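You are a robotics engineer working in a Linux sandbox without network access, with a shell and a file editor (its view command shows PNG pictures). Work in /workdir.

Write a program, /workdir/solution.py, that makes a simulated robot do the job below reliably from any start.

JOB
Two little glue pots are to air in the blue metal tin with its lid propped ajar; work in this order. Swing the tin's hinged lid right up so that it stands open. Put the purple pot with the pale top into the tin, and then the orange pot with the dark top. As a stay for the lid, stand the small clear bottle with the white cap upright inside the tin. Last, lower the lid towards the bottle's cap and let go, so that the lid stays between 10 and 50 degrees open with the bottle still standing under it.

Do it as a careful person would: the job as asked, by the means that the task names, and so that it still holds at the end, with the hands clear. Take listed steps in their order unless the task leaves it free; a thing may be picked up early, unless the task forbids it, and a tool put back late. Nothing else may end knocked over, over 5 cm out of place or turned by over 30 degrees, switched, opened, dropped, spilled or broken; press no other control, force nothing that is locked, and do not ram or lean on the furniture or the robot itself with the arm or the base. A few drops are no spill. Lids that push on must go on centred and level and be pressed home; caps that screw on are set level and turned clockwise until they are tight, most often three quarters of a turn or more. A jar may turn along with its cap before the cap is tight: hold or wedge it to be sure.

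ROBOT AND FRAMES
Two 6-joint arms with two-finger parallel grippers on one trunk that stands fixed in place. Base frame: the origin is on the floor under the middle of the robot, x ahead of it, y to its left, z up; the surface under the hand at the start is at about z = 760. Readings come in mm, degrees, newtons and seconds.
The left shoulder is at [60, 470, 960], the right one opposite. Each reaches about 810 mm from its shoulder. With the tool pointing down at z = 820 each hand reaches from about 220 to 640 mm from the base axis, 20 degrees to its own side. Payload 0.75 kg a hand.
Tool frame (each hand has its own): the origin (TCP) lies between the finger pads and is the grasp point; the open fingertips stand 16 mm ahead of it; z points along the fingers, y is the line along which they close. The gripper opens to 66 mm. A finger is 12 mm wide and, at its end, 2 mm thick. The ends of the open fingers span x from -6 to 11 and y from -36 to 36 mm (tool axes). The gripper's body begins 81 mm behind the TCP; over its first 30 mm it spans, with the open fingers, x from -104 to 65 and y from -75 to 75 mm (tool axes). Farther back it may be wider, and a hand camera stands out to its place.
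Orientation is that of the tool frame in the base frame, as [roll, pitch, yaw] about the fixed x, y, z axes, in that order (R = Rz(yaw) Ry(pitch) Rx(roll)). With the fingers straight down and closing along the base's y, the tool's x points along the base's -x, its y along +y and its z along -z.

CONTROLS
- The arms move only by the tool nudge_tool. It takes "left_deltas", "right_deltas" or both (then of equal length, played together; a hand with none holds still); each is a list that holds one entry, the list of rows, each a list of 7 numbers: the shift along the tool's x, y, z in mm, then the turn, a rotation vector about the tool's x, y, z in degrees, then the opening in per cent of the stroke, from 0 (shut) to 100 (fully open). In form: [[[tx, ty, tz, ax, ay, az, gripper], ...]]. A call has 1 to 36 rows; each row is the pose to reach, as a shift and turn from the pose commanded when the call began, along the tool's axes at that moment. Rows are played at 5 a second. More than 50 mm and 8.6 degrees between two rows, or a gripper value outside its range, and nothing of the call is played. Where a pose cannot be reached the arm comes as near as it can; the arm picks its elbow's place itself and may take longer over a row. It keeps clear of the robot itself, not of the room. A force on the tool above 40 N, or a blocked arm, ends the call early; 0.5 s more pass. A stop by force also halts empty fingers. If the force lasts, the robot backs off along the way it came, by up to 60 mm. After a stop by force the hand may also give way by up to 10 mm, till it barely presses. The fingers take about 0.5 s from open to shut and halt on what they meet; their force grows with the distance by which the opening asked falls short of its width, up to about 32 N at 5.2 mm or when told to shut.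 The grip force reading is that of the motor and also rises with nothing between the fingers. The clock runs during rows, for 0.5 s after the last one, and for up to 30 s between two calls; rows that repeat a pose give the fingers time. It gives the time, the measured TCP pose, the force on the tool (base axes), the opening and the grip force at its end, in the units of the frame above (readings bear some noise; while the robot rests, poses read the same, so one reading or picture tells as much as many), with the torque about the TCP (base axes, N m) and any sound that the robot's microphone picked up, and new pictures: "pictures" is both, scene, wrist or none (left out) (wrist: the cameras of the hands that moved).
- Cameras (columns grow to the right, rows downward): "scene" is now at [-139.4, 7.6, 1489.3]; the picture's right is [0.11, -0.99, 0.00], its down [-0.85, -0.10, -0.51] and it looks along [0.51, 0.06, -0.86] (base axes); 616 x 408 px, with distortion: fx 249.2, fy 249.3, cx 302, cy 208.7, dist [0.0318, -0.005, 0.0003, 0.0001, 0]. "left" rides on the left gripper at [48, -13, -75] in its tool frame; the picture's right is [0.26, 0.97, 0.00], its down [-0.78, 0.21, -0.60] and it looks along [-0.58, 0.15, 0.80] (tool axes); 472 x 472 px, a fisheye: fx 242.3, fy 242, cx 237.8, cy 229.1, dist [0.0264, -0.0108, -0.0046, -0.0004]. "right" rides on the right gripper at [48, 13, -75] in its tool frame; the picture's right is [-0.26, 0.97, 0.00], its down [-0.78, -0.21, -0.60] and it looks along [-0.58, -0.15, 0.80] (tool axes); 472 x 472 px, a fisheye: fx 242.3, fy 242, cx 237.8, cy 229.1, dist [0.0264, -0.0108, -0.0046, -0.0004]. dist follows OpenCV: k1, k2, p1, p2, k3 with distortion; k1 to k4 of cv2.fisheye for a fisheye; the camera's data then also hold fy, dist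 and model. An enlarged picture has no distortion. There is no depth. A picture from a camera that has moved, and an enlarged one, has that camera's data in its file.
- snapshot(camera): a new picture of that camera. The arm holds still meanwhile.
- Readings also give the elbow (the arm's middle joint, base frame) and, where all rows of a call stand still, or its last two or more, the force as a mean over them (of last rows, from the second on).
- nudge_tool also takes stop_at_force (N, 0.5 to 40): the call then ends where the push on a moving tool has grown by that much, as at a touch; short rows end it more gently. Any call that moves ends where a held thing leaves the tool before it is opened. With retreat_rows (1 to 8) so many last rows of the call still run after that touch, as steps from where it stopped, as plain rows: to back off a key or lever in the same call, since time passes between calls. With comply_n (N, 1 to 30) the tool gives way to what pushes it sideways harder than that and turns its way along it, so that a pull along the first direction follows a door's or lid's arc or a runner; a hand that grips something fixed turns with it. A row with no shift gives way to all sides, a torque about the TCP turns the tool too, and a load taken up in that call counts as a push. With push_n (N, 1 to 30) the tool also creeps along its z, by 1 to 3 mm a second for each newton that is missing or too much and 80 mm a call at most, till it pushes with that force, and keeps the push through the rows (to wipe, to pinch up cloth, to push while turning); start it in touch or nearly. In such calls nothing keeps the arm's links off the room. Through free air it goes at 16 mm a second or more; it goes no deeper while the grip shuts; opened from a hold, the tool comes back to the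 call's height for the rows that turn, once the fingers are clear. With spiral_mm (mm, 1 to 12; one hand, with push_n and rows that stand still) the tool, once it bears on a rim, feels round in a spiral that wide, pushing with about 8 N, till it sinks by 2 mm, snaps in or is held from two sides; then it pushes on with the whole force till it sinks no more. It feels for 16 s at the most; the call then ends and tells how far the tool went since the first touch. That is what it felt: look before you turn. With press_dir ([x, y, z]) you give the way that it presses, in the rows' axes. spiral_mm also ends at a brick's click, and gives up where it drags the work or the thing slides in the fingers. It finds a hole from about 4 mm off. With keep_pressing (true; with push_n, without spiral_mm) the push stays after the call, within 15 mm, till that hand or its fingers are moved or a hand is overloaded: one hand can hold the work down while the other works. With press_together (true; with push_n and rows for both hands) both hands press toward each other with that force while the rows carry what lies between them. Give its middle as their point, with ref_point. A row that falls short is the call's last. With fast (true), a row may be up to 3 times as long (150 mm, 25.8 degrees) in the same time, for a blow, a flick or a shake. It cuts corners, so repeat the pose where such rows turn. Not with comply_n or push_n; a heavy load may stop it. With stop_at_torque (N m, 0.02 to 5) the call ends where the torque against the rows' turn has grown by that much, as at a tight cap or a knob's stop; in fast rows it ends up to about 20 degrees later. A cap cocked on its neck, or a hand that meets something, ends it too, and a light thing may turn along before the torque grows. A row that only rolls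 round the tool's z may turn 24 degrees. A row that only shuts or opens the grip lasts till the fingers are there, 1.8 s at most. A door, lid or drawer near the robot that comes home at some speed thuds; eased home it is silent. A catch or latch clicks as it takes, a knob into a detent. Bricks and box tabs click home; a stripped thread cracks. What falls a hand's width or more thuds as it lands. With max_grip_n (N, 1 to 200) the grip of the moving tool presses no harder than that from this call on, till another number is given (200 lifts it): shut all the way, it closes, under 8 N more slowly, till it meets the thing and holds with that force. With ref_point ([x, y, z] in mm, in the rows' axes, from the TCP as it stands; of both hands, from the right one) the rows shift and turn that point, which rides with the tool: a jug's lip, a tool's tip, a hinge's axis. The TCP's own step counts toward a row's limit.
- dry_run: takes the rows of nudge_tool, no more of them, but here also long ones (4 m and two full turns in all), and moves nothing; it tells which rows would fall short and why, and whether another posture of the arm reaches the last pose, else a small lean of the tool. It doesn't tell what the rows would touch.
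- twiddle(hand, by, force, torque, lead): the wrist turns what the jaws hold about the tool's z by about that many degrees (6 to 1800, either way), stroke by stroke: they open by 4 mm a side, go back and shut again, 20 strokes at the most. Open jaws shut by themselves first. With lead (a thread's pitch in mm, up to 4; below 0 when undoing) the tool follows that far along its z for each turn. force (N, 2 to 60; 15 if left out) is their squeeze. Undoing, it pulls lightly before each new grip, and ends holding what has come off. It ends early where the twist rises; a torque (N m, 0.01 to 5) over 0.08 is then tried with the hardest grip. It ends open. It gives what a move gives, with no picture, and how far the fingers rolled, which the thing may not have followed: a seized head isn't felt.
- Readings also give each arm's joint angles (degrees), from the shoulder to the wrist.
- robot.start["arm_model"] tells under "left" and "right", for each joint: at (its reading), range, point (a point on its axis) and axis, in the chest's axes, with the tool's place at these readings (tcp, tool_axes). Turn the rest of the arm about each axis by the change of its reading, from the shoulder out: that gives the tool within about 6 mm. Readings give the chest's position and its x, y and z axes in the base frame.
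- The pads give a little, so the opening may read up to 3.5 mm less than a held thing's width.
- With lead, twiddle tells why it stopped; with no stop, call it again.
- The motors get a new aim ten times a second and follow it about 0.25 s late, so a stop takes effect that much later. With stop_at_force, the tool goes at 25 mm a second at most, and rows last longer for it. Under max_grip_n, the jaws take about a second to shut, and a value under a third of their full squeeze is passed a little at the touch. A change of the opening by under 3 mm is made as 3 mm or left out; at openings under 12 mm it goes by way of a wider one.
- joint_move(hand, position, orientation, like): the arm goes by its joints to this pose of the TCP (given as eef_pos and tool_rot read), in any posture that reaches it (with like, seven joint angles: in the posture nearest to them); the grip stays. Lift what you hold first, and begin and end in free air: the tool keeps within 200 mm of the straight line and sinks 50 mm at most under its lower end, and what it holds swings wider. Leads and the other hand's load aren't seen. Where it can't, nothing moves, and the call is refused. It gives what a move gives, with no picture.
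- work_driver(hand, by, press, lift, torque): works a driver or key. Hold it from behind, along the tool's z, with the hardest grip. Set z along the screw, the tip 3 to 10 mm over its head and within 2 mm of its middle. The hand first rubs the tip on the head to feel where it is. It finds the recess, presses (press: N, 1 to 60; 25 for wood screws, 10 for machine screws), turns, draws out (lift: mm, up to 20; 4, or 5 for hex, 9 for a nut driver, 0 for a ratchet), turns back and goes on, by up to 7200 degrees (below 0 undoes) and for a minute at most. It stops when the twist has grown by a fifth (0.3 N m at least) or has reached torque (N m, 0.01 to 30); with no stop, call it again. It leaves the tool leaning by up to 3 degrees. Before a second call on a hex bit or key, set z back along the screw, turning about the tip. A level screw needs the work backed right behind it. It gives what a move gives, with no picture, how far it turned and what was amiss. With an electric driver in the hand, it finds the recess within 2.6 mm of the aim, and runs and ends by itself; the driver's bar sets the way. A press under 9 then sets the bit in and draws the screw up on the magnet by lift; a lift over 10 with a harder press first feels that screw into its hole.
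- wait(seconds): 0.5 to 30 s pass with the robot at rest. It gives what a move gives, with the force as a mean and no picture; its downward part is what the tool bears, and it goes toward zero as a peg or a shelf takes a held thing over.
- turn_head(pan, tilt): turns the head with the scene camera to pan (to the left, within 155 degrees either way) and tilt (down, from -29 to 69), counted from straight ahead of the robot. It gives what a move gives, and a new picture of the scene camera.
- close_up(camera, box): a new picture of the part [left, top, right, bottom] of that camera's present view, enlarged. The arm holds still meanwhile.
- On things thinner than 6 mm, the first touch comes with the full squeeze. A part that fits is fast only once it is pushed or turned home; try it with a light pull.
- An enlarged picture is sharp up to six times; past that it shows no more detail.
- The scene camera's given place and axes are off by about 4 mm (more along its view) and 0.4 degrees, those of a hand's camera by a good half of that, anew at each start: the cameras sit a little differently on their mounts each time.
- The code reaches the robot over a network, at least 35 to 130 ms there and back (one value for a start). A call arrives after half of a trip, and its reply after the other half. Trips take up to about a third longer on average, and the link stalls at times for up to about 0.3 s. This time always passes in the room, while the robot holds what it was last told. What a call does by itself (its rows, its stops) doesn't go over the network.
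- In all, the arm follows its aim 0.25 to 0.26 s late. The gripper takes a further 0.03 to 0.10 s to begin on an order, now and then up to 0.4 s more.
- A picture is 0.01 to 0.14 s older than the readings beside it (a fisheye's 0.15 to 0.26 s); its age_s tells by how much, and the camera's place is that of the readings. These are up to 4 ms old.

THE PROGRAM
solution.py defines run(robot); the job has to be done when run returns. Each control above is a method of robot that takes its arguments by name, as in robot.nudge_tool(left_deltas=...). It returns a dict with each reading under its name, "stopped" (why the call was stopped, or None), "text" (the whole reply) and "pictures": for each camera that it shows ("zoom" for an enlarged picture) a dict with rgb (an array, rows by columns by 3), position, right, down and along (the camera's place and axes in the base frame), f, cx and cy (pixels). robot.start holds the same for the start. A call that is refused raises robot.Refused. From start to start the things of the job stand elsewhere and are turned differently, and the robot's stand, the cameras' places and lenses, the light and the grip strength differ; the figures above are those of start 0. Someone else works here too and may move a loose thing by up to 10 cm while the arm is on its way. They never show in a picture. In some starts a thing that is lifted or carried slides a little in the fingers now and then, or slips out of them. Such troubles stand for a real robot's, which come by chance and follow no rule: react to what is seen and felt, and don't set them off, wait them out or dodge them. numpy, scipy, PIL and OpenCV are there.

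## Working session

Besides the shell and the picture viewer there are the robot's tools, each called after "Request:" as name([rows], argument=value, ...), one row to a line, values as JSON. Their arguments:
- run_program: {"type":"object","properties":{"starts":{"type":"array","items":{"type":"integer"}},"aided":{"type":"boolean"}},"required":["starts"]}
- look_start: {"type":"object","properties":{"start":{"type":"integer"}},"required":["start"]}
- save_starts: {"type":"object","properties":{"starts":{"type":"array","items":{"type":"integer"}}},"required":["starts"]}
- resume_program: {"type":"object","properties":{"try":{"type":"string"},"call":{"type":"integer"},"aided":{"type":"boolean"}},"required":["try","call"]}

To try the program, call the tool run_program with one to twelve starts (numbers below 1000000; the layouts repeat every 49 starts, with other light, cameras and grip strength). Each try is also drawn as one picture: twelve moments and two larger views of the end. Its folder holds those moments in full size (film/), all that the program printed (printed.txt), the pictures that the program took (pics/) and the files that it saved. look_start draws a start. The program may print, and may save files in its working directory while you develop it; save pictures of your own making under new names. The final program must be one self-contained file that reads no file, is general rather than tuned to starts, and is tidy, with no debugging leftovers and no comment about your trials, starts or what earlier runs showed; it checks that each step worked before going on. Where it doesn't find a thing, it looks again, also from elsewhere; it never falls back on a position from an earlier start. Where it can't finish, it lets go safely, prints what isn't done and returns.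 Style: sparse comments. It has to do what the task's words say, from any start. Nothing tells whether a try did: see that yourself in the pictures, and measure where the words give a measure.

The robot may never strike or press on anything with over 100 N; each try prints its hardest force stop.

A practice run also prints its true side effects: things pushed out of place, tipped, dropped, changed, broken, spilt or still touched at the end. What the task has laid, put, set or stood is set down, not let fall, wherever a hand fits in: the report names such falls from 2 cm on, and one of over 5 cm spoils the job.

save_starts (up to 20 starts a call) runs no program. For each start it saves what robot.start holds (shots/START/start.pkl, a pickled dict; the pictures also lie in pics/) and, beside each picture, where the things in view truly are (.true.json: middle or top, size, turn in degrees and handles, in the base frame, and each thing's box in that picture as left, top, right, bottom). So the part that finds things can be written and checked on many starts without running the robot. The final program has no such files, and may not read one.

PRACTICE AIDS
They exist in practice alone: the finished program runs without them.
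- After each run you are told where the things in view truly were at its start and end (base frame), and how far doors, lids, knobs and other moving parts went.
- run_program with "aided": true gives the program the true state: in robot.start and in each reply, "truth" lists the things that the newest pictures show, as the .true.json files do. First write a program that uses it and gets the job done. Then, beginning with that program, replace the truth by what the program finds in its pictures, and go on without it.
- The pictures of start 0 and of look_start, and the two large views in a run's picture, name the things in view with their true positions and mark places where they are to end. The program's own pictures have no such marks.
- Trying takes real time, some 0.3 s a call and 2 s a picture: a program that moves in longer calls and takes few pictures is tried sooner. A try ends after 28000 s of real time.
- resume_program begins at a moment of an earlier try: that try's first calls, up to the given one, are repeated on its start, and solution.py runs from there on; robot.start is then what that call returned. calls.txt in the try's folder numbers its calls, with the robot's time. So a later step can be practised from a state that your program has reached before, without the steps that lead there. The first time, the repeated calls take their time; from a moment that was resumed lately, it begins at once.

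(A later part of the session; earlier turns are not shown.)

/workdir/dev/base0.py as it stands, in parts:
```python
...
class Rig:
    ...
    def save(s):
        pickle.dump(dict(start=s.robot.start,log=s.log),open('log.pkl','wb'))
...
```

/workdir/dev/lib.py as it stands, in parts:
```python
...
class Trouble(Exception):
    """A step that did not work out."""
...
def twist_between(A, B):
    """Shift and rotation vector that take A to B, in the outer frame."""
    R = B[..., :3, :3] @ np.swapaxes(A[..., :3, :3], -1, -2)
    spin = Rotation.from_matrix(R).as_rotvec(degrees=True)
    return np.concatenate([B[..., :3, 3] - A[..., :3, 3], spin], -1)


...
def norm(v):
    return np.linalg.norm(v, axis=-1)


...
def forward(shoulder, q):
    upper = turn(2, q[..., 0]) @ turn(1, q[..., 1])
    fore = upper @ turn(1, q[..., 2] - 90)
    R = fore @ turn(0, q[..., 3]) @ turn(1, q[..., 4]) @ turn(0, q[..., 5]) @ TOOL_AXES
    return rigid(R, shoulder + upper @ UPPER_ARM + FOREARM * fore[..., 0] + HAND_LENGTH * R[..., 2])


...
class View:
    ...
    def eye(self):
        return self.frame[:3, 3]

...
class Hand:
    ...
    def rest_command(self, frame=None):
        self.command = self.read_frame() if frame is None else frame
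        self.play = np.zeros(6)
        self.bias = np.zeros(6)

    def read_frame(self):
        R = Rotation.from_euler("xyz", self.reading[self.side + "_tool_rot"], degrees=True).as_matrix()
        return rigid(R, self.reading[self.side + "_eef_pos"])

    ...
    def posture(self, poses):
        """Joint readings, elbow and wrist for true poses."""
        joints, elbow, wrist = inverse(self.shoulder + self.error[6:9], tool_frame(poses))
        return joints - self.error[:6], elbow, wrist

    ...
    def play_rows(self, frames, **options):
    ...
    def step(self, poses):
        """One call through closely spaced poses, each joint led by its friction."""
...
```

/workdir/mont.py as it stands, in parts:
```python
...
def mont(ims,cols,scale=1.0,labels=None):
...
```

```bash
cd /workdir/dev; cat p2_view.py
```

```text
class View:
    """A picture with its lens and the camera's frame in the world."""

    def __init__(self, picture, frame=None):
        self.rgb = np.asarray(picture["rgb"], np.float32)
        axes = np.column_stack([picture["right"], picture["down"], picture["along"]])
        given = rigid(Rotation.from_matrix(axes).as_matrix(), picture["position"])
        self.frame = given if frame is None else frame
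        self.focal = np.array([picture["f"], picture.get("fy", picture["f"])], float)
        self.centre = np.array([picture["cx"], picture["cy"]], float)
        self.model, self.k = picture.get("model"), picture.get("dist")
        self.clear = np.zeros(self.rgb.shape[:2], np.float32)
        self.clear[2:-2, 2:-2] = 1

    @property
    def eye(self):
        return self.frame[:3, 3]

    def project(self, points):
        d = (np.asarray(points, float) - self.eye) @ self.frame[:3, :3]
        if self.model == "fisheye":
            r = np.hypot(d[..., 0], d[..., 1]) + 1e-9
            t = np.arctan2(r, d[..., 2])
            bent = np.where(t < 1.0, t * np.polyval([*self.k[3::-1], 1], t * t), 3 * t)
            xy = d[..., :2] * (bent / r)[..., None]
        else:
            xy = d[..., :2] / np.maximum(d[..., 2:], 1e-3)
            if self.model:
                r2 = np.minimum((xy**2).sum(-1, keepdims=True), 4)
                xy = xy * (1 + r2 * (self.k[0] + r2 * self.k[1]))
        return xy * self.focal + self.centre

    def pixels_per_mm(self, points):
        return self.focal[0] / norm(np.asarray(points) - self.eye)

    def sees(self, points):
        return sample(self.clear, self.project(points)) > 0.99

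    def hide(self, points, grow=7):
        """Leave out the part of the picture that a convex body covers."""
        uv = np.clip(self.project(points), -3000, 3000).astype(np.int32)
        hull = cv2.convexHull(uv)
        cv2.fillConvexPoly(self.clear, hull, 0)
        cv2.polylines(self.clear, [hull], True, 0, grow)

    def from_above(self, xs, ys, z):
        """The picture laid onto a level plane, indexed [x, y], and where that is valid."""
        uv = self.project(grid(xs, ys, [z]).reshape(len(xs), len(ys), 3))
        return sample(self.rgb, uv), sample(self.clear, uv) > 0.99


def sample(image, uv):
    flat = np.clip(uv, -1e4, 1e4).reshape(-1, 2).astype(np.float32)
    count, width = len(flat), 1024
    flat = np.pad(flat, ((0, width - count % width), (0, 0))).reshape(-1, width, 2)
    values = cv2.remap(image, flat, None, cv2.INTER_LINEAR)
    return values.reshape(-1, *image.shape[2:])[:count].reshape(uv.shape[:-1] + image.shape[2:])


def blur(image, sigma):
    return cv2.GaussianBlur(image, (0, 0), sigma)


def peak_offset(before, at, after):
    return np.clip(0.5 * (after - before) / np.maximum(2 * at - before - after, 1e-9), -1, 1)


class BenchMap:
    """The grain of the wooden bench at 1 mm a pixel, against which cameras are located."""
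    XS, YS = np.arange(200.0, 510), np.arange(-640.0, 640)

    def __init__(self, views):
        self.camera = views[0].frame
        layers = [self.grain(view, self.YS) for view in views]
        cover = sum(mask for _, mask in layers)
        self.texture = sum(texture for texture, _ in layers) / np.maximum(cover, 1)
        self.wood = np.minimum(cover, 1)

    def grain(self, view, ys):
        rgb, valid = view.from_above(self.XS, ys, BENCH_Z)
        red, _, blue = np.moveaxis(blur(rgb, 1), -1, 0)
        wood = valid & (red > 1.04 * blue) & (red < 2.4 * blue) & (red > 40)
        mask = cv2.erode(wood.astype(np.float32), np.ones((5, 5)))
        light = np.log(rgb.mean(2) + 5) * mask
        fine, broad = (blur(light, s) / (blur(mask, s) + 1e-4) for s in (1, 6))
        return np.clip(fine - broad, -0.06, 0.06) * mask, mask

    def matches(self, view, search, half):
        """Pairs of bench points: where a patch seems to be, and where the map has it."""
        reach = min(1.9 * (view.eye[2] - BENCH_Z) + 60, 1100)
        first, last = np.searchsorted(self.YS, view.eye[1] + np.array([-reach, reach]))
        if last - first < 4 * half:
            return np.zeros((2, 0, 3))
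        texture, mask = self.grain(view, self.YS[first:last])
        pairs = []
        for i, j in grid(np.arange(half, len(self.XS) - half, 14), np.arange(first + half, last - half, 14)):
            seems = np.array([self.XS[i], self.YS[j], BENCH_Z])
            own = np.s_[i - half:i + half + 1, j - first - half:j - first + half + 1]
            if norm(seems - view.eye) > reach or mask[own].mean() < 0.85:
                continue
            if self.wood[i - half:i + half + 1, j - half:j + half + 1].mean() < 0.6:
                continue
            a, b = max(0, i - half - search), max(0, j - half - search)
            area = self.texture[a:i + half + search + 1, b:j + half + search + 1]
            score = cv2.matchTemplate(area, texture[own], cv2.TM_CCOEFF_NORMED)
            _, best, _, (v, u) = cv2.minMaxLoc(score)
            if best > 0.45 and 0 < u < score.shape[0] - 1 and 0 < v < score.shape[1] - 1:
                x = self.XS[a + half + u] + peak_offset(*score[u - 1:u + 2, v])
                y = self.YS[b + half + v] + peak_offset(*score[u, v - 1:v + 2])
                pairs.append((seems, (x, y, BENCH_Z)))
        return np.reshape(pairs, (-1, 2, 3)).swapaxes(0, 1)

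    def locate(self, view, search):
        """Gives rays in the camera's axes and the bench points they meet, or None if the grain is not found."""
        view = copy(view)
        for radius, half in ((search, 20), (8, 16), (4, 14)):
            seems, truly = self.matches(view, radius, half)
            if len(seems) < 20:
                return None
            frame, rays = view.frame, (seems - view.eye) @ view.frame[:3, :3]
            x = np.zeros(6)
            for scale in (radius / 3, radius / 8, 0):
                fit = least_squares(lambda x: (on_bench(frame @ from_twist(x), rays) - truly[:, :2]).ravel(),
                                    x, loss="cauchy", f_scale=max(scale, 0.6))
                x = fit.x
            view.frame = frame @ from_twist(x)
        good = norm(fit.fun.reshape(-1, 2)) < 1.2
        if good.sum() < 20 or good.mean() < 0.7:
            return None
        some = np.flatnonzero(good)[np.linspace(0, good.sum() - 1, min(good.sum(), 40)).astype(int)]
        return rays[some], truly[some]


def on_bench(camera, rays):
    d, eye = rays @ camera[:3, :3].T, camera[:3, 3]
    return eye[:2] + d[:, :2] * (BENCH_Z - eye[2]) / d[:, 2:]


def edge_normals(view, points, tangents):
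    uv = view.project(points)
    along = view.project(points + 0.5 * tangents) - uv
    return uv, along[..., ::-1] * [1, -1] / (norm(along)[..., None] + 1e-9)


def fit_edges(view, model, start, slack, reaches, image=None):
    """Move a model's outline onto the picture's edges.

    model(x) gives outline points and tangents; it is shown the first x, too, to settle which are visible.
    Gives x and, for each point, whether it is in view and whether it has found an edge.
    """
    image = blur(np.sqrt(view.rgb) if image is None else image, 0.7).reshape(*view.clear.shape, -1)
    x = start = np.array(start, float)
    for reach in reaches:
        outline = model(x)
        points, tangents = outline(x)
        uv, normal = edge_normals(view, points, tangents)
        scale = view.pixels_per_mm(points)
        span = np.maximum(reach * scale, 2.0)
        steps = span[:, None] * np.linspace(-1, 1, 8 * int(span.max(initial=2) / 2) + 1)
        probes = uv[:, None] + steps[..., None] * normal[:, None]
        across = normal[:, None] * 0.75
        strength = norm(sum(sample(image, probes + side + across) - sample(image, probes + side - across)
                            for side in np.multiply.outer([-2, 0, 2], across[..., ::-1] * [1, -1]))
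                        .reshape(*steps.shape, -1)) / 3
        in_view = (sample(view.clear, probes) > 0.99).all(1)
        best = (strength * (1 - 0.5 * (steps / span[:, None]) ** 2)).argmax(1)
        rows, k = np.arange(len(uv)), np.clip(best, 1, steps.shape[1] - 2)
        offset = steps[rows, k] + peak_offset(*(strength[rows, k + d] for d in (-1, 0, 1))) * np.diff(steps)[:, 0]
        found = in_view & (best == k) & (strength[rows, k] > 0.3)
        edge = uv + offset[:, None] * normal
        weight = found * np.minimum(strength[rows, k], 1)

        def misses(x):
            return ((view.project(outline(x)[0]) - edge) * normal).sum(1)

        for _ in range(3):
            robust = weight / np.hypot(1, misses(x) / np.maximum(span / 3, 0.8))
            x = least_squares(lambda x: np.r_[misses(x) * robust, (x - start) / slack], x, max_nfev=8).x
    return x, in_view, found & (np.abs(misses(x)) < np.maximum(1.2 * scale, 1.2))


def line_points(a, b, spacing, trim=2.0):
    a, b = np.array(a, float), np.array(b, float)
    length = norm(b - a)
    t = np.linspace(trim, length - trim, max(2, round(length / spacing)))
    return np.stack([a + np.outer(t, b - a) / length, np.tile((b - a) / length, (len(t), 1))])


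def box_outline(box, eye, spacing):
    """Points and tangents on the silhouette of a box, seen from eye in the box's own frame."""
    facing = np.array([eye < box[0], eye > box[1]])
    parts = [np.zeros((2, 0, 3))]
    for axis in range(3):
        i, j = (axis + 1) % 3, (axis + 2) % 3
        for a, b in grid([0, 1], [0, 1]):
            if facing[a, i] != facing[b, j] and box[1, axis] - box[0, axis] > 8:
                ends = box.copy()
                ends[:, i], ends[:, j] = box[a, i], box[b, j]
                parts.append(line_points(*ends, spacing))
    return np.concatenate(parts, 1)


def behind_box(box, eye, points):
    with np.errstate(divide="ignore", invalid="ignore"):
        t = (box[:, None] - eye) / (points - eye)
    enter, leave = t.min(0).max(1), t.max(0).min(1)
    return (enter < leave) & (leave > 0) & (enter < 1 - 1 / norm(points - eye))


def tin_outline(tin, eye):
    """The edges that show from eye: a function of the tin's state, and each point's part."""
    body, lid = tin.body(), tin.lid()
    body_eye, lid_eye = (apply(np.linalg.inv(T), [eye])[0] for T in (body, lid))
    parts = {"lid": box_outline(LID_BOX, lid_eye, 7), "tab": box_outline(TAB_BOX, lid_eye, 2.5)}
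    parts["tab"] = parts["tab"][:, parts["tab"][0, :, 1] > TAB_BOX[0, 1] + 1]
    if lid_eye[2] > 0.2 * norm(lid_eye):
        parts["label"] = box_outline(LABEL_BOX, lid_eye, 5)
    walls = []
    for axis, sign in grid([0, 1], [-1, 1]):
        ends = np.array([-TIN_HALF + 10, TIN_HALF - 10])
        ends[:, axis] = sign * TIN_HALF[axis]
        if sign * body_eye[axis] > TIN_HALF[axis] + 15:
            walls.append(line_points(*np.c_[ends, [BENCH_Z] * 2], 14))
        if tin.angle > 8:
            walls.append(line_points(*np.c_[ends, [TIN_RIM_Z] * 2], 7))
    if walls:
        parts["body"] = np.concatenate(walls, 1)
    names = np.concatenate([[name] * part.shape[1] for name, part in parts.items()])
    local = np.concatenate(list(parts.values()), 1)

    def outline(state):
        frames = np.where((names == "body")[:, None, None], state.body(), state.lid())
        points, tangents = (frames[:, :3, :3] @ local[..., None])[..., 0]
        return points + frames[:, :3, 3], tangents

    world = outline(tin)[0]
    in_lid, in_body = (apply(np.linalg.inv(T), world) for T in (lid, body))
    hidden = behind_box(LID_BOX + [[0, 0, 0.8], [0, 0, -0.8]], lid_eye, in_lid) & (names != "lid")
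    hidden |= behind_box(TAB_BOX + [[-1], [1]], lid_eye, in_lid) & (names != "tab")
    hidden |= behind_box(TIN_BOX + [[1], [-1]], body_eye, in_body)
    names, local = names[~hidden], local[:, ~hidden]
    return outline, names


def fit_tin(view, tin, slack, reaches):
    """Refine a tin. Gives it and, for each part in view, the share of its outline that was found."""
    names = []

    def model(x):
        outline, names[:] = tin_outline(Tin(*x), view.eye)
        return lambda x: outline(Tin(*x))

    x, in_view, found = fit_edges(view, model, astuple(tin), np.array(slack), reaches)
    parts = {str(name): in_view & (np.array(names) == name) for name in set(names)} | {"all": in_view}
    return Tin(*x.tolist()), {name: float(found[part].mean()) for name, part in parts.items() if part.sum() >= 8}


def blueness(rgb):
    red, green, blue = np.moveaxis(rgb + 8, -1, 0)
    return np.clip((np.log(blue / red) - 0.25) / 0.25, 0, 1) * (green > 0.95 * red)


def shut_tin_guesses(view, count=3):
    """Places where a blue rectangle of the lid's size, with a label in its middle, lies at the lid's height."""
    step = 4.0
    xs, ys = np.arange(120, 800, step), np.arange(-720, 720, step)
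    rgb, _ = view.from_above(xs, ys, HINGE_Z + LID_BOX[1, 2])
    light = np.log(rgb[..., 2] + 20)
    blue = blueness(rgb) * np.exp(-blur(np.abs(light - blur(light, 1.5)), 1) / 0.1)
    blue *= np.clip(rgb[..., 2] / np.percentile(rgb[..., 2], 60), 0, 1)
    offsets = grid(*[np.arange(-42, 43) * step] * 2).reshape(85, 85, 2)
    yaws, scores = np.arange(0, 180, 4.0), []
    for yaw in yaws:
        local = np.abs(Tin(0, 0, yaw).local(offsets))
        out = (local - TIN_HALF).max(-1)
        label = (local < (LABEL_BOX[1, :2] - LABEL_BOX[0, :2]) / 2).all(-1)
        zones = ((out < -16) & ~label, 0.6), ((out < 0) & (out >= -16), 0.8), ((out >= 0) & (out < 16), -0.8), (label, -0.4)
        scores.append(cv2.filter2D(blue.astype(np.float32), -1, sum(w * z / z.sum() for z, w in zones)))
    scores, guesses = np.array(scores), []
    scores[:, (xs < 260) | (xs > 640)] = -9
    for _ in range(count):
        k, i, j = np.unravel_index(scores.argmax(), scores.shape)
        guesses.append(Tin(xs[i], ys[j], yaws[k]))
        scores[:, max(0, i - 12):i + 12, max(0, j - 12):j + 12] = -9
    return guesses


def with_tab_in_front(view, tin):
    """Of the two ways round, the one whose tab lies on something pale."""
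    spots = grid(np.linspace(-20, 20, 9), TAB_BOX[0, 1] + np.array([4.0, 8]), TAB_BOX[1:, 2])
    ways = tin, replace(tin, yaw=wrap(tin.yaw + 180))

    def paleness(way):
        tab, left, right = (np.median(sample(view.rgb, view.project(apply(way.lid(), spots + [dx, 0, 0]))).min(1))
                            for dx in (0, -50, 50))
        return tab - min(left, right)
    return max(ways, key=paleness)
```

```bash
cd /workdir/dev; cat p3_robot.py; cat e4.py; cat devwrap.py; cat mk.sh
```

```text
class Head:
    """The scene camera."""
    SLACK = np.array([5, 5, 8, 0.5, 0.5, 0.5])

    def __init__(self, robot):
        self.robot = robot
        self.error = np.zeros(6)
        self.picture = robot.start["pictures"]["scene"]

    def view(self, picture):
        view = View(picture)
        view.frame = view.frame @ from_twist(self.error)
        return view

    def turn(self, pan, tilt):
        self.picture = self.robot.turn_head(pan=pan, tilt=tilt)["pictures"]["scene"]

    def whole(self):
        return self.view(self.robot.snapshot(camera="scene")["pictures"]["scene"])

    def zoom_picture(self, points):
        view = self.view(self.picture)
        uv = view.project(points)
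        size = np.array(view.clear.shape[::-1])
        half = np.minimum(max((np.ptp(uv, axis=0) / size).max(), 1 / 6), 1) * size / 2
        middle = np.clip((uv.min(0) + uv.max(0)) / 2, half, size - half)
        box = [int(v) for v in np.r_[middle - half, middle + half]]
        return self.robot.close_up(camera="scene", box=box)["pictures"]["zoom"]

    def zoom(self, points):
        return self.view(self.zoom_picture(points))


def finger_corners(opening, sign):
    """Corners of a convex body round one finger, in the tool's frame."""
    corners = []
    for back, wider in ((0, 0), (60, 10), (75, 0)):
        xs = TIP[0] + TIP_HALF_WIDTH * np.array([-1, 1]) + FINGER_TAPER * back + [0, wider]
        corners.append(grid(xs, sign * (opening / 2 + np.array([0, 2 + min(0.4 * back, 24)])), [TIP[2] - back]))
    return np.concatenate(corners)


def fingertip_outline():
    low, high = TIP[0] - TIP_HALF_WIDTH, TIP[0] + TIP_HALF_WIDTH
    lines = []
    for sign in (-1, 1):
        a, b = (np.array([x, sign * (FULL_OPENING / 2 + 0.4), TIP[2]]) for x in (low, high))
        lines += [line_points(a, b, 1, 1.5),
                  line_points(a, a + 30 * np.array([FINGER_TAPER[0], sign * 0.06, -1]), 2, 1.5),
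                  line_points(b, b + 25 * np.array([FINGER_TAPER[1], sign * 0.36, -1]), 2, 1.5)]
    return np.concatenate(lines, 1)


class Hand:
    """One arm, moved by true poses: allows for its joints' offsets, friction and sag."""
    FRICTION = np.array([0.08, 0.85, 0.38, 0.12, 0.2, 0.2])
    SLACK = np.array([1.5, 0.7, 0.7, 3, 3, 3, 2, 2, 2, 0.25, 0.25, 0.25])

    def __init__(self, robot, side):
        self.robot, self.side = robot, side
        self.reading = robot.start
        self.shoulder = np.round(np.add(robot.start["chest position"], robot.start["arm_model"][side]["point"][1]))
        self.mount = np.linalg.inv(self.read_frame()) @ View(robot.start["pictures"][side]).frame
        self.error = np.zeros(12)
        self.sightings = []
        self.grip = 100.0
        self.pose = None
        self.rest_command()

    def rest_command(self, frame=None):
        self.command = self.read_frame() if frame is None else frame
        self.play = np.zeros(6)
        self.bias = np.zeros(6)

    def read_frame(self):
        R = Rotation.from_euler("xyz", self.reading[self.side + "_tool_rot"], degrees=True).as_matrix()
        return rigid(R, self.reading[self.side + "_eef_pos"])

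    @property
    def joints(self):
        return inverse(self.shoulder, self.read_frame())[0]

    @property
    def opening(self):
        return self.reading[self.side + "_grip_width"]

    def frame(self, joints=None, error=None):
        """Where the tool truly is."""
        joints = self.joints if joints is None else joints
        error = self.error if error is None else error
        return forward(self.shoulder + error[6:9], joints + error[:6])

    def camera(self, joints=None, error=None):
        error = self.error if error is None else error
        twist = from_twist(np.r_[0, 0, 0, error[9:]])
        twist[:3, 3] = TIP - twist[:3, :3] @ TIP
        return self.frame(joints, error) @ twist @ self.mount

    def posture(self, poses):
        """Joint readings, elbow and wrist for true poses."""
        joints, elbow, wrist = inverse(self.shoulder + self.error[6:9], tool_frame(poses))
        return joints - self.error[:6], elbow, wrist

    def miss(self):
        return self.pose[:3] - self.frame()[:3, 3]

    def jump(self, pose):
        """Go to a pose in free air by the joints, which also makes the commanded pose known."""
        frame = forward(self.shoulder, self.posture(pose)[0])
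        angles = Rotation.from_matrix(frame[:3, :3]).as_euler("xyz", degrees=True)
        self.reading = self.robot.joint_move(hand=self.side, position=frame[:3, 3].tolist(), orientation=angles.tolist())
        self.rest_command(frame)
        self.pose = np.array(pose, float)

    def play_rows(self, frames, **options):
        steps = np.linalg.inv(self.command) @ frames
        rows = np.c_[twist_between(np.eye(4), steps), np.full(len(steps), self.grip)]
        self.reading = self.robot.nudge_tool(**{self.side + "_deltas": [rows.tolist()]}, **options)
        self.command = frames[-1]
        if self.reading["stopped"]:
            self.rest_command()
            raise Trouble(f"the {self.side} hand was stopped: {self.reading['stopped']}")

    def step(self, poses):
        """One call through closely spaced poses, each joint led by its friction."""
        last, aims = self.joints, []
        for wanted in self.posture(np.array(poses))[0]:
            self.play = np.clip(self.play + (wanted - last) / 0.06, -1, 1)
            aims.append(wanted + self.FRICTION * self.play - self.bias)
            last = wanted
        self.pose = np.array(poses[-1], float)
        self.play_rows(forward(self.shoulder, np.array(aims + aims[-1:])))
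        self.bias = np.clip(self.bias + self.joints - last, -3, 3)

    def follow(self, poses, rows=18):
        for part in np.array_split(poses, -(-len(poses) // rows)):
            self.step(part)

    def go(self, pose, speed=20.0):
        self.follow(between(self.shoulder, self.pose, pose, speed))

    def settle(self, tolerance=1.0, tries=6):
        for _ in range(tries):
            if norm(self.miss()) < tolerance:
                break
            self.step([self.pose])

    def set_grip(self, opening, force=None):
        self.grip = float(np.clip(100 * opening / FULL_OPENING, 0, 100))
        options = {} if force is None else {"max_grip_n": force}
        self.play_rows(np.array([self.command] * 5), **options)

    def picture(self):
        return self.robot.snapshot(camera=self.side)["pictures"][self.side]

    def view(self, picture):
        view = View(picture, self.camera())
        for sign in (-1, 1):
            view.hide(apply(self.frame(), finger_corners(self.opening, sign)))
        return view

    def find_fingertips(self, pictures):
        """Fix the camera's place on the hand from where the open fingers show."""
        view = View(pictures[0], self.mount)
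        image = np.mean([4 * np.log(View(picture).rgb.max(2) + 10) for picture in pictures], 0)
        points, tangents = fingertip_outline()
        shift, _, found = fit_edges(view, lambda _: lambda x: (points - x, tangents), np.zeros(3), 10, (8, 4, 2, 1), image)
        if found.mean() > 0.7:
            self.mount = rigid(view.frame[:3, :3], view.eye + shift)
        return found.mean() > 0.7

    def sight(self, picture, bench):
        """Keep what a picture shows of the bench's grain, and refit the arm's errors."""
        seen = bench.locate(self.view(picture), 16 if len(self.sightings) > 2 else 40)
        if seen is None:
            return False
        rays, points = seen
        tool, here = self.frame(), on_bench(self.camera(), rays)
        wobbles = np.diag([0.5, 0.5, 0.5, 0.15, 0.15, 0.1])
        J = np.transpose([(on_bench(tool @ from_twist(w) @ np.linalg.inv(tool) @ self.camera(), rays) - here).ravel()
                          for w in wobbles])
        whiten = np.linalg.inv(np.linalg.cholesky(J @ J.T + 0.4**2 * np.eye(len(J))))
        self.sightings.append((self.joints, rays, apply(np.linalg.inv(bench.camera), points), whiten))
        self.error = least_squares(self.misfit, self.error, args=(bench.camera,), x_scale=self.SLACK).x
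        return True

    def misfit(self, error, scene_camera):
        parts = [whiten @ (on_bench(self.camera(joints, error), rays) - on_bench(scene_camera, scene_rays)).ravel()
                 for joints, rays, scene_rays, whiten in self.sightings]
        return np.concatenate([*parts, error / self.SLACK])

    def look(self, bench):
        picture = self.picture()
        self.sight(picture, bench)
        return self.view(picture)


def between(shoulder, a, b, spacing):
    """Evenly spaced poses after a, up to b, turning the way that does not wind the wrist up."""
    a, b = np.array(a, float), np.array(b, float)
    for pose in (a, b):
        outward = bearing(pose[:3] - shoulder)
        pose[3] = outward + wrap(pose[3] - outward)
    count = max(norm(b[:3] - a[:3]) / spacing, norm(b[3:] - a[3:]) / min(spacing / 3, 6), 1)
    return np.linspace(a, b, int(np.ceil(count)) + 1)[1:]


def calibrate_scene(head, hands, bench):
    """Fit the scene camera's own error together with those of the arms."""
    given = bench.camera @ np.linalg.inv(from_twist(head.error))

    def misfit(x):
        camera = given @ from_twist(x[:6])
        return np.concatenate([x[:6] / head.SLACK] + [h.misfit(e, camera) for h, e in zip(hands, x[6:].reshape(-1, 12))])

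    x = np.concatenate([head.error] + [hand.error for hand in hands])
    x = least_squares(misfit, x, x_scale=np.concatenate([head.SLACK] + [hand.SLACK for hand in hands])).x
    head.error = x[:6]
    for hand, error in zip(hands, x[6:].reshape(-1, 12)):
        hand.error = error


def setup(robot):
    head=Head(robot); hands=[Hand(robot,s) for s in('right','left')]
    park={h.side:np.array([300,np.sign(h.shoulder[1])*500,1100,0,0.]) for h in hands}
    for h in hands: h.jump(park[h.side])
    head.turn(0,55)
    tiles=[head.zoom_picture(grid([215,505],[y-170,y+170],[760])) for y in(-440,-145,145,440)]
    bench=BenchMap([head.view(t) for t in tiles])
    for h in hands:
        s=np.sign(h.shoulder[1]); pics=[]
        for x,y,z,hd,ln in[(310,280,960,0,0),(340,200,940,70,15),(320,120,950,-80,10),(330,60,1020,-30,35),(350,170,940,120,-15),(300,250,930,-120,-10)]:
            p=np.array([x,s*y,z,0,ln],float); p[3]=bearing(p[:3]-h.shoulder)-s*hd
            h.go(p,25); m=h.miss(); pics.append(h.picture()); ok=h.sight(pics[-1],bench)
            print(h.side,m,ok,h.error)
        print('tips',h.find_fingertips(pics),h.mount[:3,3])
        h.go(park[h.side],25)
    calibrate_scene(head,hands,bench); print(head.error,hands[0].error,hands[1].error)
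    bench=BenchMap([head.view(t) for t in tiles])
    g=shut_tin_guesses(head.whole())[0]
    z=head.zoom(grid([g.x-170,g.x+170],[g.y-170,g.y+170],[760,835]))
    tin,sh=fit_tin(z,with_tab_in_front(z,g),[20,20,10,1e-3],(14,8,4,2)); print(tin,sh)
    return head,hands,bench,tin,park
def tr(robot):
    for n,k,r in robot.log[::-1]:
        if r.get('truth'):
            T={t['name']:t for t in r['truth']}
            if 'cash tin lid' in T: return T['cash tin lid']['now'],T.get('cash tin',{}).get('centre'),T.get('cash tin',{}).get('yaw')
def run(robot):
    head,hands,bench,tin,park=setup(robot)
    h=hands[0]
    def grip(tin,th):
        return pose_with(TIP-[0,0,5],apply(tin.lid(th),[[0,180,1]])[0],tin.yaw+90,20+40*th/105)
    def pinch(tin):
        h.go(backed(grip(tin,tin.angle),45)); h.settle(2)
        v=h.look(bench); t,sh=fit_tin(v,tin,[5,5,2,1e-3 if tin.angle==0 else 3],(5,3,1.5)); print('wrist',t,sh)
        h.go(backed(grip(t,t.angle),4),8); print('miss',h.miss())
        h.go(grip(t,t.angle),4); print('miss',h.miss())
        for i in range(5):
            if norm(h.miss())<.7: break
            h.step([h.pose]); print('  miss',h.miss())
        h.picture(); h.set_grip(0,15); print('w',h.opening,h.reading['right_gripper_force']); h.picture()
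        return t
    def swing(tin,a,b):
        for part in np.array_split(np.linspace(a,b,int(abs(b-a)/2.5)+1)[1:],max(1,int(abs(b-a)/12))):
            h.step([grip(tin,t) for t in part]); h.picture()
            print(round(part[-1]),'miss',h.miss(),'bias',h.bias,'w',h.opening,'F',h.reading['right_force'],tr(robot))
    h.go(shifted(backed(grip(tin,0),45),z=80))
    tin=pinch(tin)
    swing(tin,0,8)
    h.set_grip(66); h.picture(); print('released',tr(robot))
    h.go(backed(h.pose,45))
    tin=pinch(tin)
    swing(tin,0,104)
    h.set_grip(66); h.picture(); print('released',tr(robot))
    h.go(backed(h.pose,45)); h.picture()
    h.go(np.array([380,-110,1000,45,10.])); h.look(bench)
    h.go(park['right'])
    z=head.zoom(grid([tin.x-170,tin.x+170],[tin.y-170,tin.y+170],[760,1010]))
    print(fit_tin(z,replace(tin,angle=104),[20,20,10,5],(10,6,3,2)),tr(robot))


import pickle as _pickle, traceback as _tb
np.set_printoptions(precision=1, suppress=True, linewidth=200)
_real_run = run
class _Rec:
    def __init__(s, robot):
        s._r = robot; s.start = robot.start; s.Refused = robot.Refused; s.log = []
    def __getattr__(s, name):
        f = getattr(s._r, name)
        def call(**k):
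            r = f(**k); s.log.append((name, k, r))
            extra = [l for l in r.get('text', '').split('\n') if not l.startswith(('left_', 'right_', 'time_s', 'chest', 'head ')) and 'times;' not in l and l.strip()]
            if extra: print('  #', len(s.log), name, extra)
            return r
        return call
def run(robot):
    rec = _Rec(robot)
    try:
        _real_run(rec)
    except Exception:
        _tb.print_exc()
    _pickle.dump((robot.start, rec.log), open('log.pkl', 'wb'))
#!/bin/bash
# mk.sh: concatenate parts into lib.py (for offline use)
cd /workdir/dev; cat p[0-9]_*.py > lib.py
```

```bash
cd /workdir/dev; python - <<'E'
s=open('p3_robot.py').read()
old=s[s.index("    def play_rows(self"):s.index("    def step(self")]
new='''    def play_rows(self, aims, **options):
        """Command joint aims, adding rows where two lie too far apart."""
        rows, last = [], self.command
        for aim in aims:
            gap = twist_between(*forward(self.shoulder, np.array([last, aim])))
            rows += list(np.linspace(last, aim, 2 + int(max(norm(gap[:3]) / 42, norm(gap[3:]) / 7.5)))[1:])
            last = aim
        for part in np.array_split(rows, -(-len(rows) // 36)):
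            steps = np.linalg.inv(forward(self.shoulder, self.command)) @ forward(self.shoulder, part)
            deltas = np.c_[twist_between(np.eye(4), steps), np.full(len(steps), self.grip)]
            self.reading = self.robot.nudge_tool(**{self.side + "_deltas": [deltas.tolist()]}, **options)
            self.command = part[-1]
            if self.reading["stopped"]:
                self.rest_command()
                raise Trouble(f"the {self.side} hand was stopped: {self.reading['stopped']}")

'''
s=s.replace(old,new)
s=s.replace('''    def rest_command(self, frame=None):
        self.command = self.read_frame() if frame is None else frame
''','''    def rest_command(self, joints=None):
        self.command = self.joints if joints is None else joints
''')
s=s.replace('''        frame = forward(self.shoulder, self.posture(pose)[0])
''','''        joints = self.posture(pose)[0]
        frame = forward(self.shoulder, joints)
''')
s=s.replace("self.rest_command(frame)","self.rest_command(joints)")
s=s.replace("self.play_rows(forward(self.shoulder, np.array(aims + aims[-1:])))","self.play_rows(aims + aims[-1:])")
s=s.replace("self.play_rows(np.array([self.command] * 5), **options)","self.play_rows([self.command] * 5, **options)")
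open('p3_robot.py','w').write(s)
s=open('devwrap.py').read()
s=s.replace("and 'times;' not in l and l.strip()","and 'times;' not in l and 'joints allow' not in l and 'taken' not in l and l.strip()")
open('devwrap.py','w').write(s)
E
./mk.sh; cat lib.py e4.py devwrap.py > ../solution.py; head -c 1500 ../runs/009_start3/printed.txt
```

```text
  # 8 nudge_tool ["right joints allow a turn about the tool's z of: [170.0, -170.0]"]
  # 9 snapshot ['taken']
right [ 1.9 -0.6  6.4] True [-1.4 -1.4  0.8  3.  -1.4  2.2 -2.5 -2.2 -0.1 -0.  -0.2  0. ]
Traceback (most recent call last):
  File "solution.py", line 754, in run
    _real_run(rec)
    ~~~~~~~~~^^^^^
  File "solution.py", line 704, in run
    head,hands,bench,tin,park=setup(robot)
                              ~~~~~^^^^^^^
  File "solution.py", line 688, in setup
    h.go(p,25); m=h.miss(); pics.append(h.picture()); ok=h.sight(pics[-1],bench)
    ~~~~^^^^^^
  File "solution.py", line 594, in go
    self.follow(between(self.shoulder, self.pose, pose, speed))
    ~~~~~~~~~~~^^^^^^^^^^^^^^^^^^^^^^^^^^^^^^^^^^^^^^^^^^^^^^^^
  File "solution.py", line 591, in follow
    self.step(part)
    ~~~~~~~~~^^^^^^
  File "solution.py", line 586, in step
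    self.play_rows(forward(self.shoulder, np.array(aims + aims[-1:])))
    ~~~~~~~~~~~~~~^^^^^^^^^^^^^^^^^^^^^^^^^^^^^^^^^^^^^^^^^^^^^^^^^^^^
  File "solution.py", line 572, in play_rows
    self.reading = self.robot.nudge_tool(**{self.side + "_deltas": [rows.tolist()]}, **options)
                   ~~~~~~~~~~~~~~~~~~~~~^^^^^^^^^^^^^^^^^^^^^^^^^^^^^^^^^^^^^^^^^^^^^^^^^^^^^^^
  File "solution.py", line 746, in call
    r = f(**k); s.log.append((name, k, r))
```

Request:
run_program(starts=[3], aided=true)

```text
start 3: the program ran to its end; ended at 159 s after 102 calls; force stops 0; side effects: none; picture: runs/010_start3/film.png
truly, at the start (base frame, mm): cash tin lid middle [427.0, -89.0, 832.0], turned to -0.0 degrees (shut 0.0, open 105.0); uv glue pot middle [395.0, -422.0, 769.0], turned 71.0 degrees; cash tin middle [428.0, -89.0, 795.0], turned -96.0 degrees; frame glue pot middle [391.0, -257.0, 769.0], turned 43.0 degrees; alcohol bottle middle [392.0, 73.0, 808.0], turned 73.0 degrees; uv curing lamp plug middle [565.0, 470.0, 802.0], turned 90.0 degrees; opening pick middle [402.0, 600.0, 760.0], turned 90.0 degrees; wireless charging pad plug middle [565.0, 320.0, 802.0], turned 90.0 degrees; nylon spudger middle [330.0, 600.0, 762.0], turned 90.0 degrees; ultrasonic bath plug middle [565.0, 660.0, 802.0], turned 90.0 degrees; opening pick middle [402.0, 660.0, 760.0], turned 90.0 degrees; uv curing lamp cord middle [637.0, 434.0, 778.0]; lid middle [392.0, 73.0, 852.0], turned 73.0 degrees; ultrasonic bath cord middle [649.0, 621.0, 777.0]
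truly, at the end (base frame, mm): cash tin lid middle [541.0, -105.0, 916.0], turned to 105.0 degrees (shut 0.0, open 105.0); uv glue pot middle [395.0, -422.0, 769.0], turned 71.0 degrees; cash tin middle [430.0, -95.0, 795.0], turned -95.0 degrees; frame glue pot middle [391.0, -257.0, 769.0], turned 43.0 degrees; alcohol bottle middle [392.0, 73.0, 808.0], turned 73.0 degrees; nylon spudger middle [330.0, 600.0, 762.0], turned 90.0 degrees; opening pick middle [402.0, 600.0, 760.0], turned 90.0 degrees; opening pick middle [402.0, 660.0, 760.0], turned 90.0 degrees; uv curing lamp plug middle [565.0, 470.0, 802.0], turned 90.0 degrees; ultrasonic bath plug middle [565.0, 660.0, 802.0], turned 90.0 degrees; steel screw dish middle [550.0, -450.0, 767.0], turned 90.0 degrees; wireless charging pad plug middle [565.0, 320.0, 802.0], turned 90.0 degrees
truly, parts that move: cash tin lid turns from 0 (shut) to 105 (open) degrees: -0 at the start, -0 to 105 on the way, 105 at the end; parts box lid turns from 0 (shut) to 150 (open) degrees: -0 at the start, -0 to -0 on the way, -0 at the end; blower bulb slides from 0 (shut) to 14 (open) mm: -0 at the start, -0 to -0 on the way, -0 at the end
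 2.6 -0.8 -1.  -0.5  0.  -0.1 -0. ] [ 0.   0.1  0.3  1.3 -0.8  2.5 -0.2  0.7  0.9 -0.1 -0.2 -0. ]
Tin(x=435.65404184213014, y=-85.39145791787013, yaw=-95.89103502210577, angle=-4.138686980275641e-07) {'tab': 1.0, 'label': 0.46875, 'lid': 0.7870370370370371, 'body': 1.0, 'all': 0.7849462365591398}
wrist Tin(x=435.52797041336237, y=-85.7992895770485, yaw=-96.1074843463791, angle=0.05340813239451839) {'tab': 1.0, 'label': 1.0, 'lid': 0.9285714285714286, 'body': 0.9375, 'all': 0.9666666666666667}
miss [-0.4 -1.2 -1.1]
miss [ 0.1 -1.  -4.3]
  miss [ 0.1 -1.  -4.3]
  miss [ 0.2 -0.9 -4.4]
  miss [ 0.1 -0.9 -4.5]
  miss [ 0.  -1.  -4.6]
  miss [-0.3 -1.  -4.7]
w 46.6 15.2
8 miss [ 1.4  6.4 34. ] bias [ 0.1  1.9  0.3  0.4  0.  -0.3] w 46.6 F [2.9, 5.1, -12.0] (2.7, [431.0, -94.0, 795.0], -95.0)
released (-0.0, [431.0, -94.0, 795.0], -95.0)
wrist Tin(x=438.62418490086355, y=-90.65779947898127, yaw=-95.05223394332067, angle=0.23762695601881842) {'tab': 1.0, 'label': 0.875, 'lid': 0.8888888888888888, 'body': 1.0, 'all': 0.9298245614035088}
miss [ 0.6 -1.   0.6]
miss [1.6 0.2 0. ]
  miss [ 0.6 -0.7  0.3]
  miss [ 0.2 -0.9 -0.8]
  miss [-0.2  0.8  0.2]
  miss [-0.5  0.5  0.2]
  miss [-0.7 -0.3  0.1]
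w 50.0 13.2
15 miss [0.8 0.8 6.4] bias [ 0.2  1.7  0.6  0.3 -0.3 -0.2] w 50.0 F [0.9, 4.1, -9.0] (13.2, [434.0, -96.0, 795.0], -96.0)
28 miss [-0.7  0.8  0.9] bias [ 0.   1.9  0.4  0.6 -0.1 -0.3] w 50.0 F [1.3, 2.4, -11.2] (28.0, [435.0, -96.0, 795.0], -96.0)
41 miss [-0.1  1.1  0.3] bias [-0.   1.9  0.4  0.6  0.1 -0.5] w 50.0 F [2.5, 6.8, -8.2] (40.8, [434.0, -96.0, 795.0], -96.0)
53 miss [ 0.1  0.  -2.6] bias [-0.   1.7  0.3  0.6  0.3 -0.2] w 50.0 F [-8.0, -16.2, -5.1] (54.8, [431.0, -95.0, 795.0], -95.0)
66 miss [ 1.3 -0.4 -1.7] bias [ 0.1  1.3  0.5  0.7  0.1 -0.2] w 50.0 F [-11.0, -15.0, -3.6] (67.0, [430.0, -95.0, 795.0], -95.0)
79 miss [-0.2 -0.4 -1.4] bias [ 0.1  1.2  0.5  0.4 -0.  -0. ] w 50.0 F [-11.7, -14.0, -2.9] (80.1, [430.0, -95.0, 795.0], -95.0)
91 miss [-0.5 -0.5 -0.9] bias [ 0.1  1.3  0.3  0.6 -0.  -0.1] w 50.0 F [-4.0, -2.4, 2.0] (92.8, [430.0, -95.0, 795.0], -95.0)
104 miss [ 2.2 -1.2 -0.6] bias [ 0.3  1.   0.6  0.5 -0.1  0.1] w 50.0 F [-14.5, -13.9, -0.7] (104.8, [430.0, -95.0, 795.0], -95.0)
released (105.0, [430.0, -95.0, 795.0], -95.0)
(Tin(x=436.0537343922889, y=-91.18464454195563, yaw=-94.77396222908628, angle=103.8164289372947), {'tab': 0.9666666666666667, 'lid': 1.0, 'body': 0.675, 'all': 0.8449612403100775}) (105.0, [430.0, -95.0, 795.0], -95.0)
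```

```bash
cd /workdir; head -30 runs/010_start3/printed.txt; ls runs/010_start3/pics | grep png | tr '\n' ' '; cat runs/010_start3/calls.txt | cut -c1-110 | sed -n 30,102p
```

```text
right [ 2.2 -0.1  6.2] True [-1.3 -1.3  0.8  2.9 -1.4  2.3 -2.6 -2.2 -0.2 -0.  -0.2  0. ]
right [-1.2  1.6  1. ] True [-0.6 -1.3  0.8  2.8 -1.5  3.  -1.9 -5.5 -0.7  0.  -0.3  0. ]
right [-0.3  0.   1.5] True [-0.5 -0.9  0.7  3.  -2.   3.  -2.7 -7.8  1.  -0.  -0.2  0. ]
right [ 1.6 -0.1  2.3] True [-0.5 -0.7  0.7  2.8 -2.2  3.1 -3.6 -7.6  2.5 -0.  -0.2  0. ]
right [0.4 0.  1.3] True [-0.5 -0.6  0.7  2.9 -2.4  2.9 -4.7 -7.9  3.   0.  -0.3  0. ]
right [ 0.  -1.  -2.1] True [-0.5 -0.5  0.7  2.9 -2.6  2.9 -5.1 -9.1  3.6 -0.  -0.2 -0. ]
tips True [ 44.8  12.3 -74.7]
left [ 0.5 -4.4  8.3] True [-1.4 -0.   0.1  1.1 -0.8  1.5 -0.3 -0.2 -0.1 -0.  -0.   0. ]
left [ 3.1  4.2 -1.7] True [-1.7 -0.2  0.3  1.1 -1.1  1.1  0.5  0.9  0.  -0.1  0.1  0. ]
left [0.2 0.5 0. ] True [-0.7 -0.7  0.9  1.2 -0.7  2.1  0.8 -6.7  0.2 -0.1 -0.1  0. ]
left [0.4 0.3 2.8] True [-0.5 -0.4  0.8  1.3 -0.9  2.2 -1.1 -7.1  1.3 -0.1 -0.2  0. ]
left [-0.1 -0.6  0.1] True [-0.4 -0.3  0.7  1.3 -0.9  2.3 -2.3 -7.1  1.5 -0.1 -0.2  0.1]
left [-0.3 -1.2 -2.3] True [-0.4 -0.1  0.6  1.3 -1.   2.3 -2.6 -5.8  2.1 -0.1 -0.2  0.1]
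tips True [ 45.7 -13.3 -74.8]
[-1.9 -4.3 11.8  0.  -0.5 -0.1] [-0.5 -0.1 -0.   3.1 -2.3  2.6 -0.8 -1.  -0.5  0.  -0.1 -0. ] [ 0.   0.1  0.3  1.3 -0.8  2.5 -0.2  0.7  0.9 -0.1 -0.2 -0. ]
Tin(x=435.65404184213014, y=-85.39145791787013, yaw=-95.89103502210577, angle=-4.138686980275641e-07) {'tab': 1.0, 'label': 0.46875, 'lid': 0.7870370370370371, 'body': 1.0, 'all': 0.7849462365591398}
wrist Tin(x=435.52797041336237, y=-85.7992895770485, yaw=-96.1074843463791, angle=0.05340813239451839) {'tab': 1.0, 'label': 1.0, 'lid': 0.9285714285714286, 'body': 0.9375, 'all': 0.9666666666666667}
miss [-0.4 -1.2 -1.1]
miss [ 0.1 -1.  -4.3]
  miss [ 0.1 -1.  -4.3]
  miss [ 0.2 -0.9 -4.4]
  miss [ 0.1 -0.9 -4.5]
  miss [ 0.  -1.  -4.6]
  miss [-0.3 -1.  -4.7]
w 46.6 15.2
8 miss [ 1.4  6.4 34. ] bias [ 0.1  1.9  0.3  0.4  0.  -0.3] w 46.6 F [2.9, 5.1, -12.0] (2.7, [431.0, -94.0, 795.0], -95.0)
released (-0.0, [431.0, -94.0, 795.0], -95.0)
wrist Tin(x=438.62418490086355, y=-90.65779947898127, yaw=-95.05223394332067, angle=0.23762695601881842) {'tab': 1.0, 'label': 0.875, 'lid': 0.8888888888888888, 'body': 1.0, 'all': 0.9298245614035088}
miss [ 0.6 -1.   0.6]
miss [1.6 0.2 0. ]
000_left.png 000_right.png 000_scene.png 003_scene.png 004_zoom.png 005_zoom.png 006_zoom.png 007_zoom.png 009_right.png 012_right.png 016_right.png 018_right.png 022_right.png 028_right.png 032_left.png 034_left.png 038_left.png 041_left.png 045_left.png 050_left.png 053_scene.png 054_zoom.png 061_right.png 071_right.png 073_right.png 076_right.png 078_right.png 083_right.png 092_right.png 094_right.png 097_right.png 099_right.png 101_right.png 103_right.png 106_right.png 108_right.png 110_right.png 112_right.png 115_right.png 117_right.png 119_right.png 123_zoom.png 30 60.2 s nudge_tool
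31 60.3 s snapshot
32 63.8 s nudge_tool
33 63.9 s snapshot
34 67.7 s nudge_tool
35 70.9 s nudge_tool
36 71.0 s snapshot
37 75.2 s nudge_tool
38 78.8 s nudge_tool
39 82.3 s nudge_tool
40 82.4 s snapshot
41 86.8 s nudge_tool
42 87.2 s snapshot
43 87.5 s close_up
44 90.8 s nudge_tool
45 93.8 s nudge_tool
46 95.6 s nudge_tool
47 96.7 s nudge_tool
48 97.7 s nudge_tool
49 97.8 s snapshot
50 100.2 s nudge_tool
51 101.5 s nudge_tool
52 102.5 s nudge_tool
53 103.5 s nudge_tool
54 104.6 s nudge_tool
55 105.6 s nudge_tool
56 106.7 s nudge_tool
57 106.8 s snapshot
58 110.2 s nudge_tool
59 110.4 s snapshot
60 111.9 s nudge_tool
61 112.0 s snapshot
62 113.9 s nudge_tool
63 114.0 s snapshot
64 115.7 s nudge_tool
65 116.9 s nudge_tool
66 117.9 s nudge_tool
67 118.0 s snapshot
68 120.4 s nudge_tool
69 121.7 s nudge_tool
70 122.7 s nudge_tool
71 123.7 s nudge_tool
72 124.8 s nudge_tool
73 125.8 s nudge_tool
74 126.8 s nudge_tool
75 127.0 s snapshot
76 129.6 s nudge_tool
77 129.8 s snapshot
78 131.8 s nudge_tool
79 131.9 s snapshot
80 133.8 s nudge_tool
81 133.9 s snapshot
82 135.8 s nudge_tool
83 135.9 s snapshot
84 137.7 s nudge_tool
85 137.8 s snapshot
86 139.7 s nudge_tool
87 139.8 s snapshot
88 141.7 s nudge_tool
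89 141.8 s snapshot
90 143.6 s nudge_tool
91 143.8 s snapshot
92 145.6 s nudge_tool
93 145.7 s snapshot
94 147.6 s nudge_tool
95 147.7 s snapshot
96 149.2 s nudge_tool
97 149.3 s snapshot
98 152.5 s nudge_tool
99 152.7 s snapshot
100 156.1 s nudge_tool
101 158.9 s nudge_tool
102 159.0 s close_up
```

View /workdir/runs/010_start3/film.png

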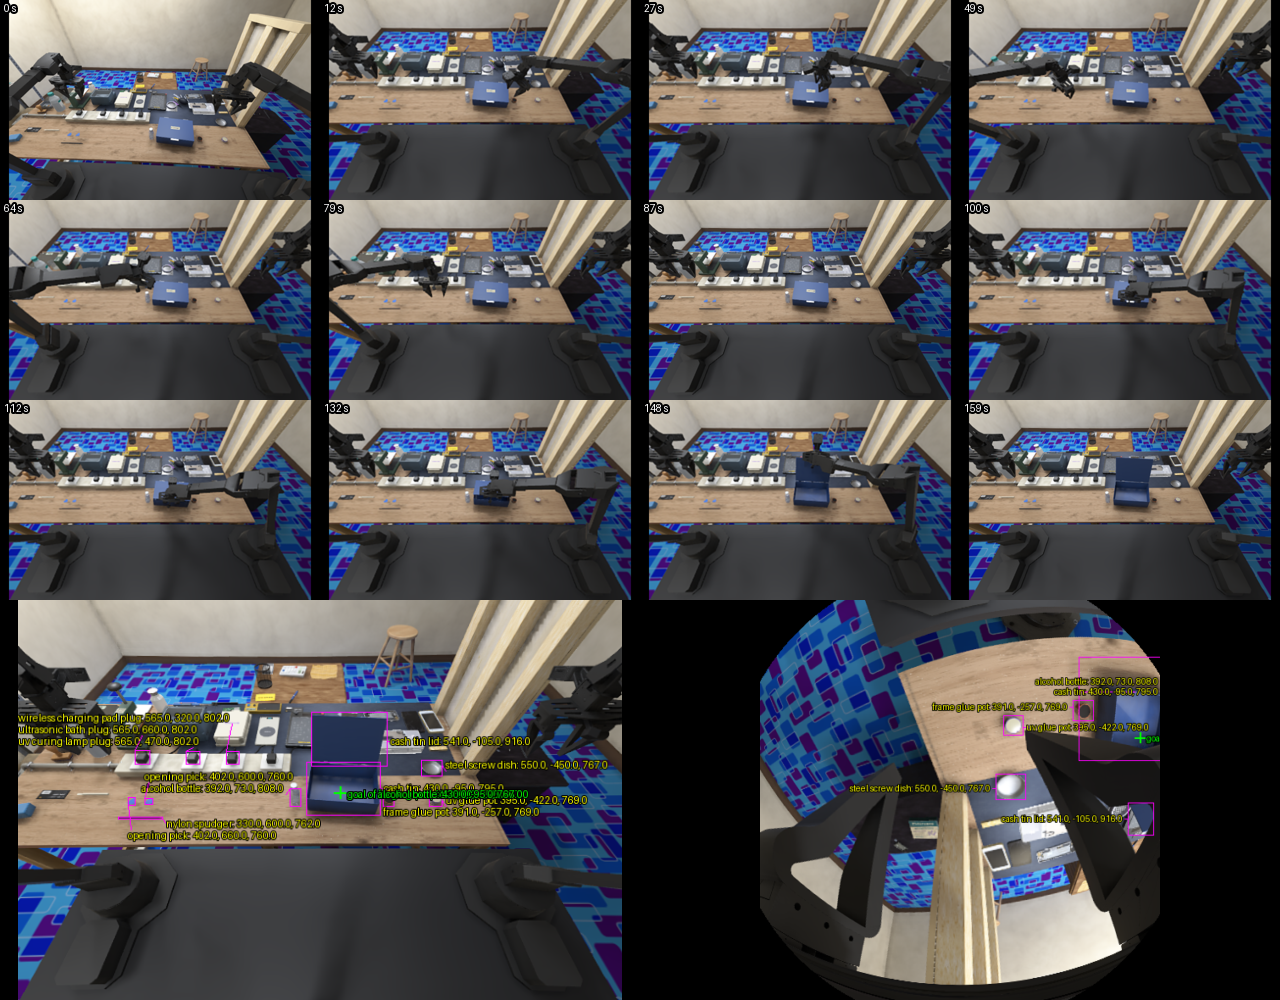

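```bash
cd /workdir; python - <<'E'
from mont import mont
from PIL import Image
import numpy as np
d='runs/010_start3/pics/'
n=['061','071','073','076','083','092','094','097','103','110','115','119']
ims=[np.array(Image.open(d+k+'_right.png').convert('RGB')) for k in n]
m=mont(ims,4,0.85,n)
Image.fromarray(m).save('pics/m1.png') if isinstance(m,np.ndarray) else m.save('pics/m1.png')
E
cat mont.py
```

```text
import sys,cv2,numpy as np
def mont(ims,cols,scale=1.0,labels=None):
    h=max(i.shape[0] for i in ims); w=max(i.shape[1] for i in ims)
    rows=(len(ims)+cols-1)//cols
    M=np.zeros((rows*h,cols*w,3),np.uint8)
    for k,i in enumerate(ims):
        r,c=divmod(k,cols); M[r*h:r*h+i.shape[0],c*w:c*w+i.shape[1]]=i
        if labels: cv2.putText(M,str(labels[k]),(c*w+5,r*h+20),0,0.7,(0,255,255),2)
    return cv2.resize(M,None,fx=scale,fy=scale,interpolation=cv2.INTER_AREA) if scale!=1 else M
```

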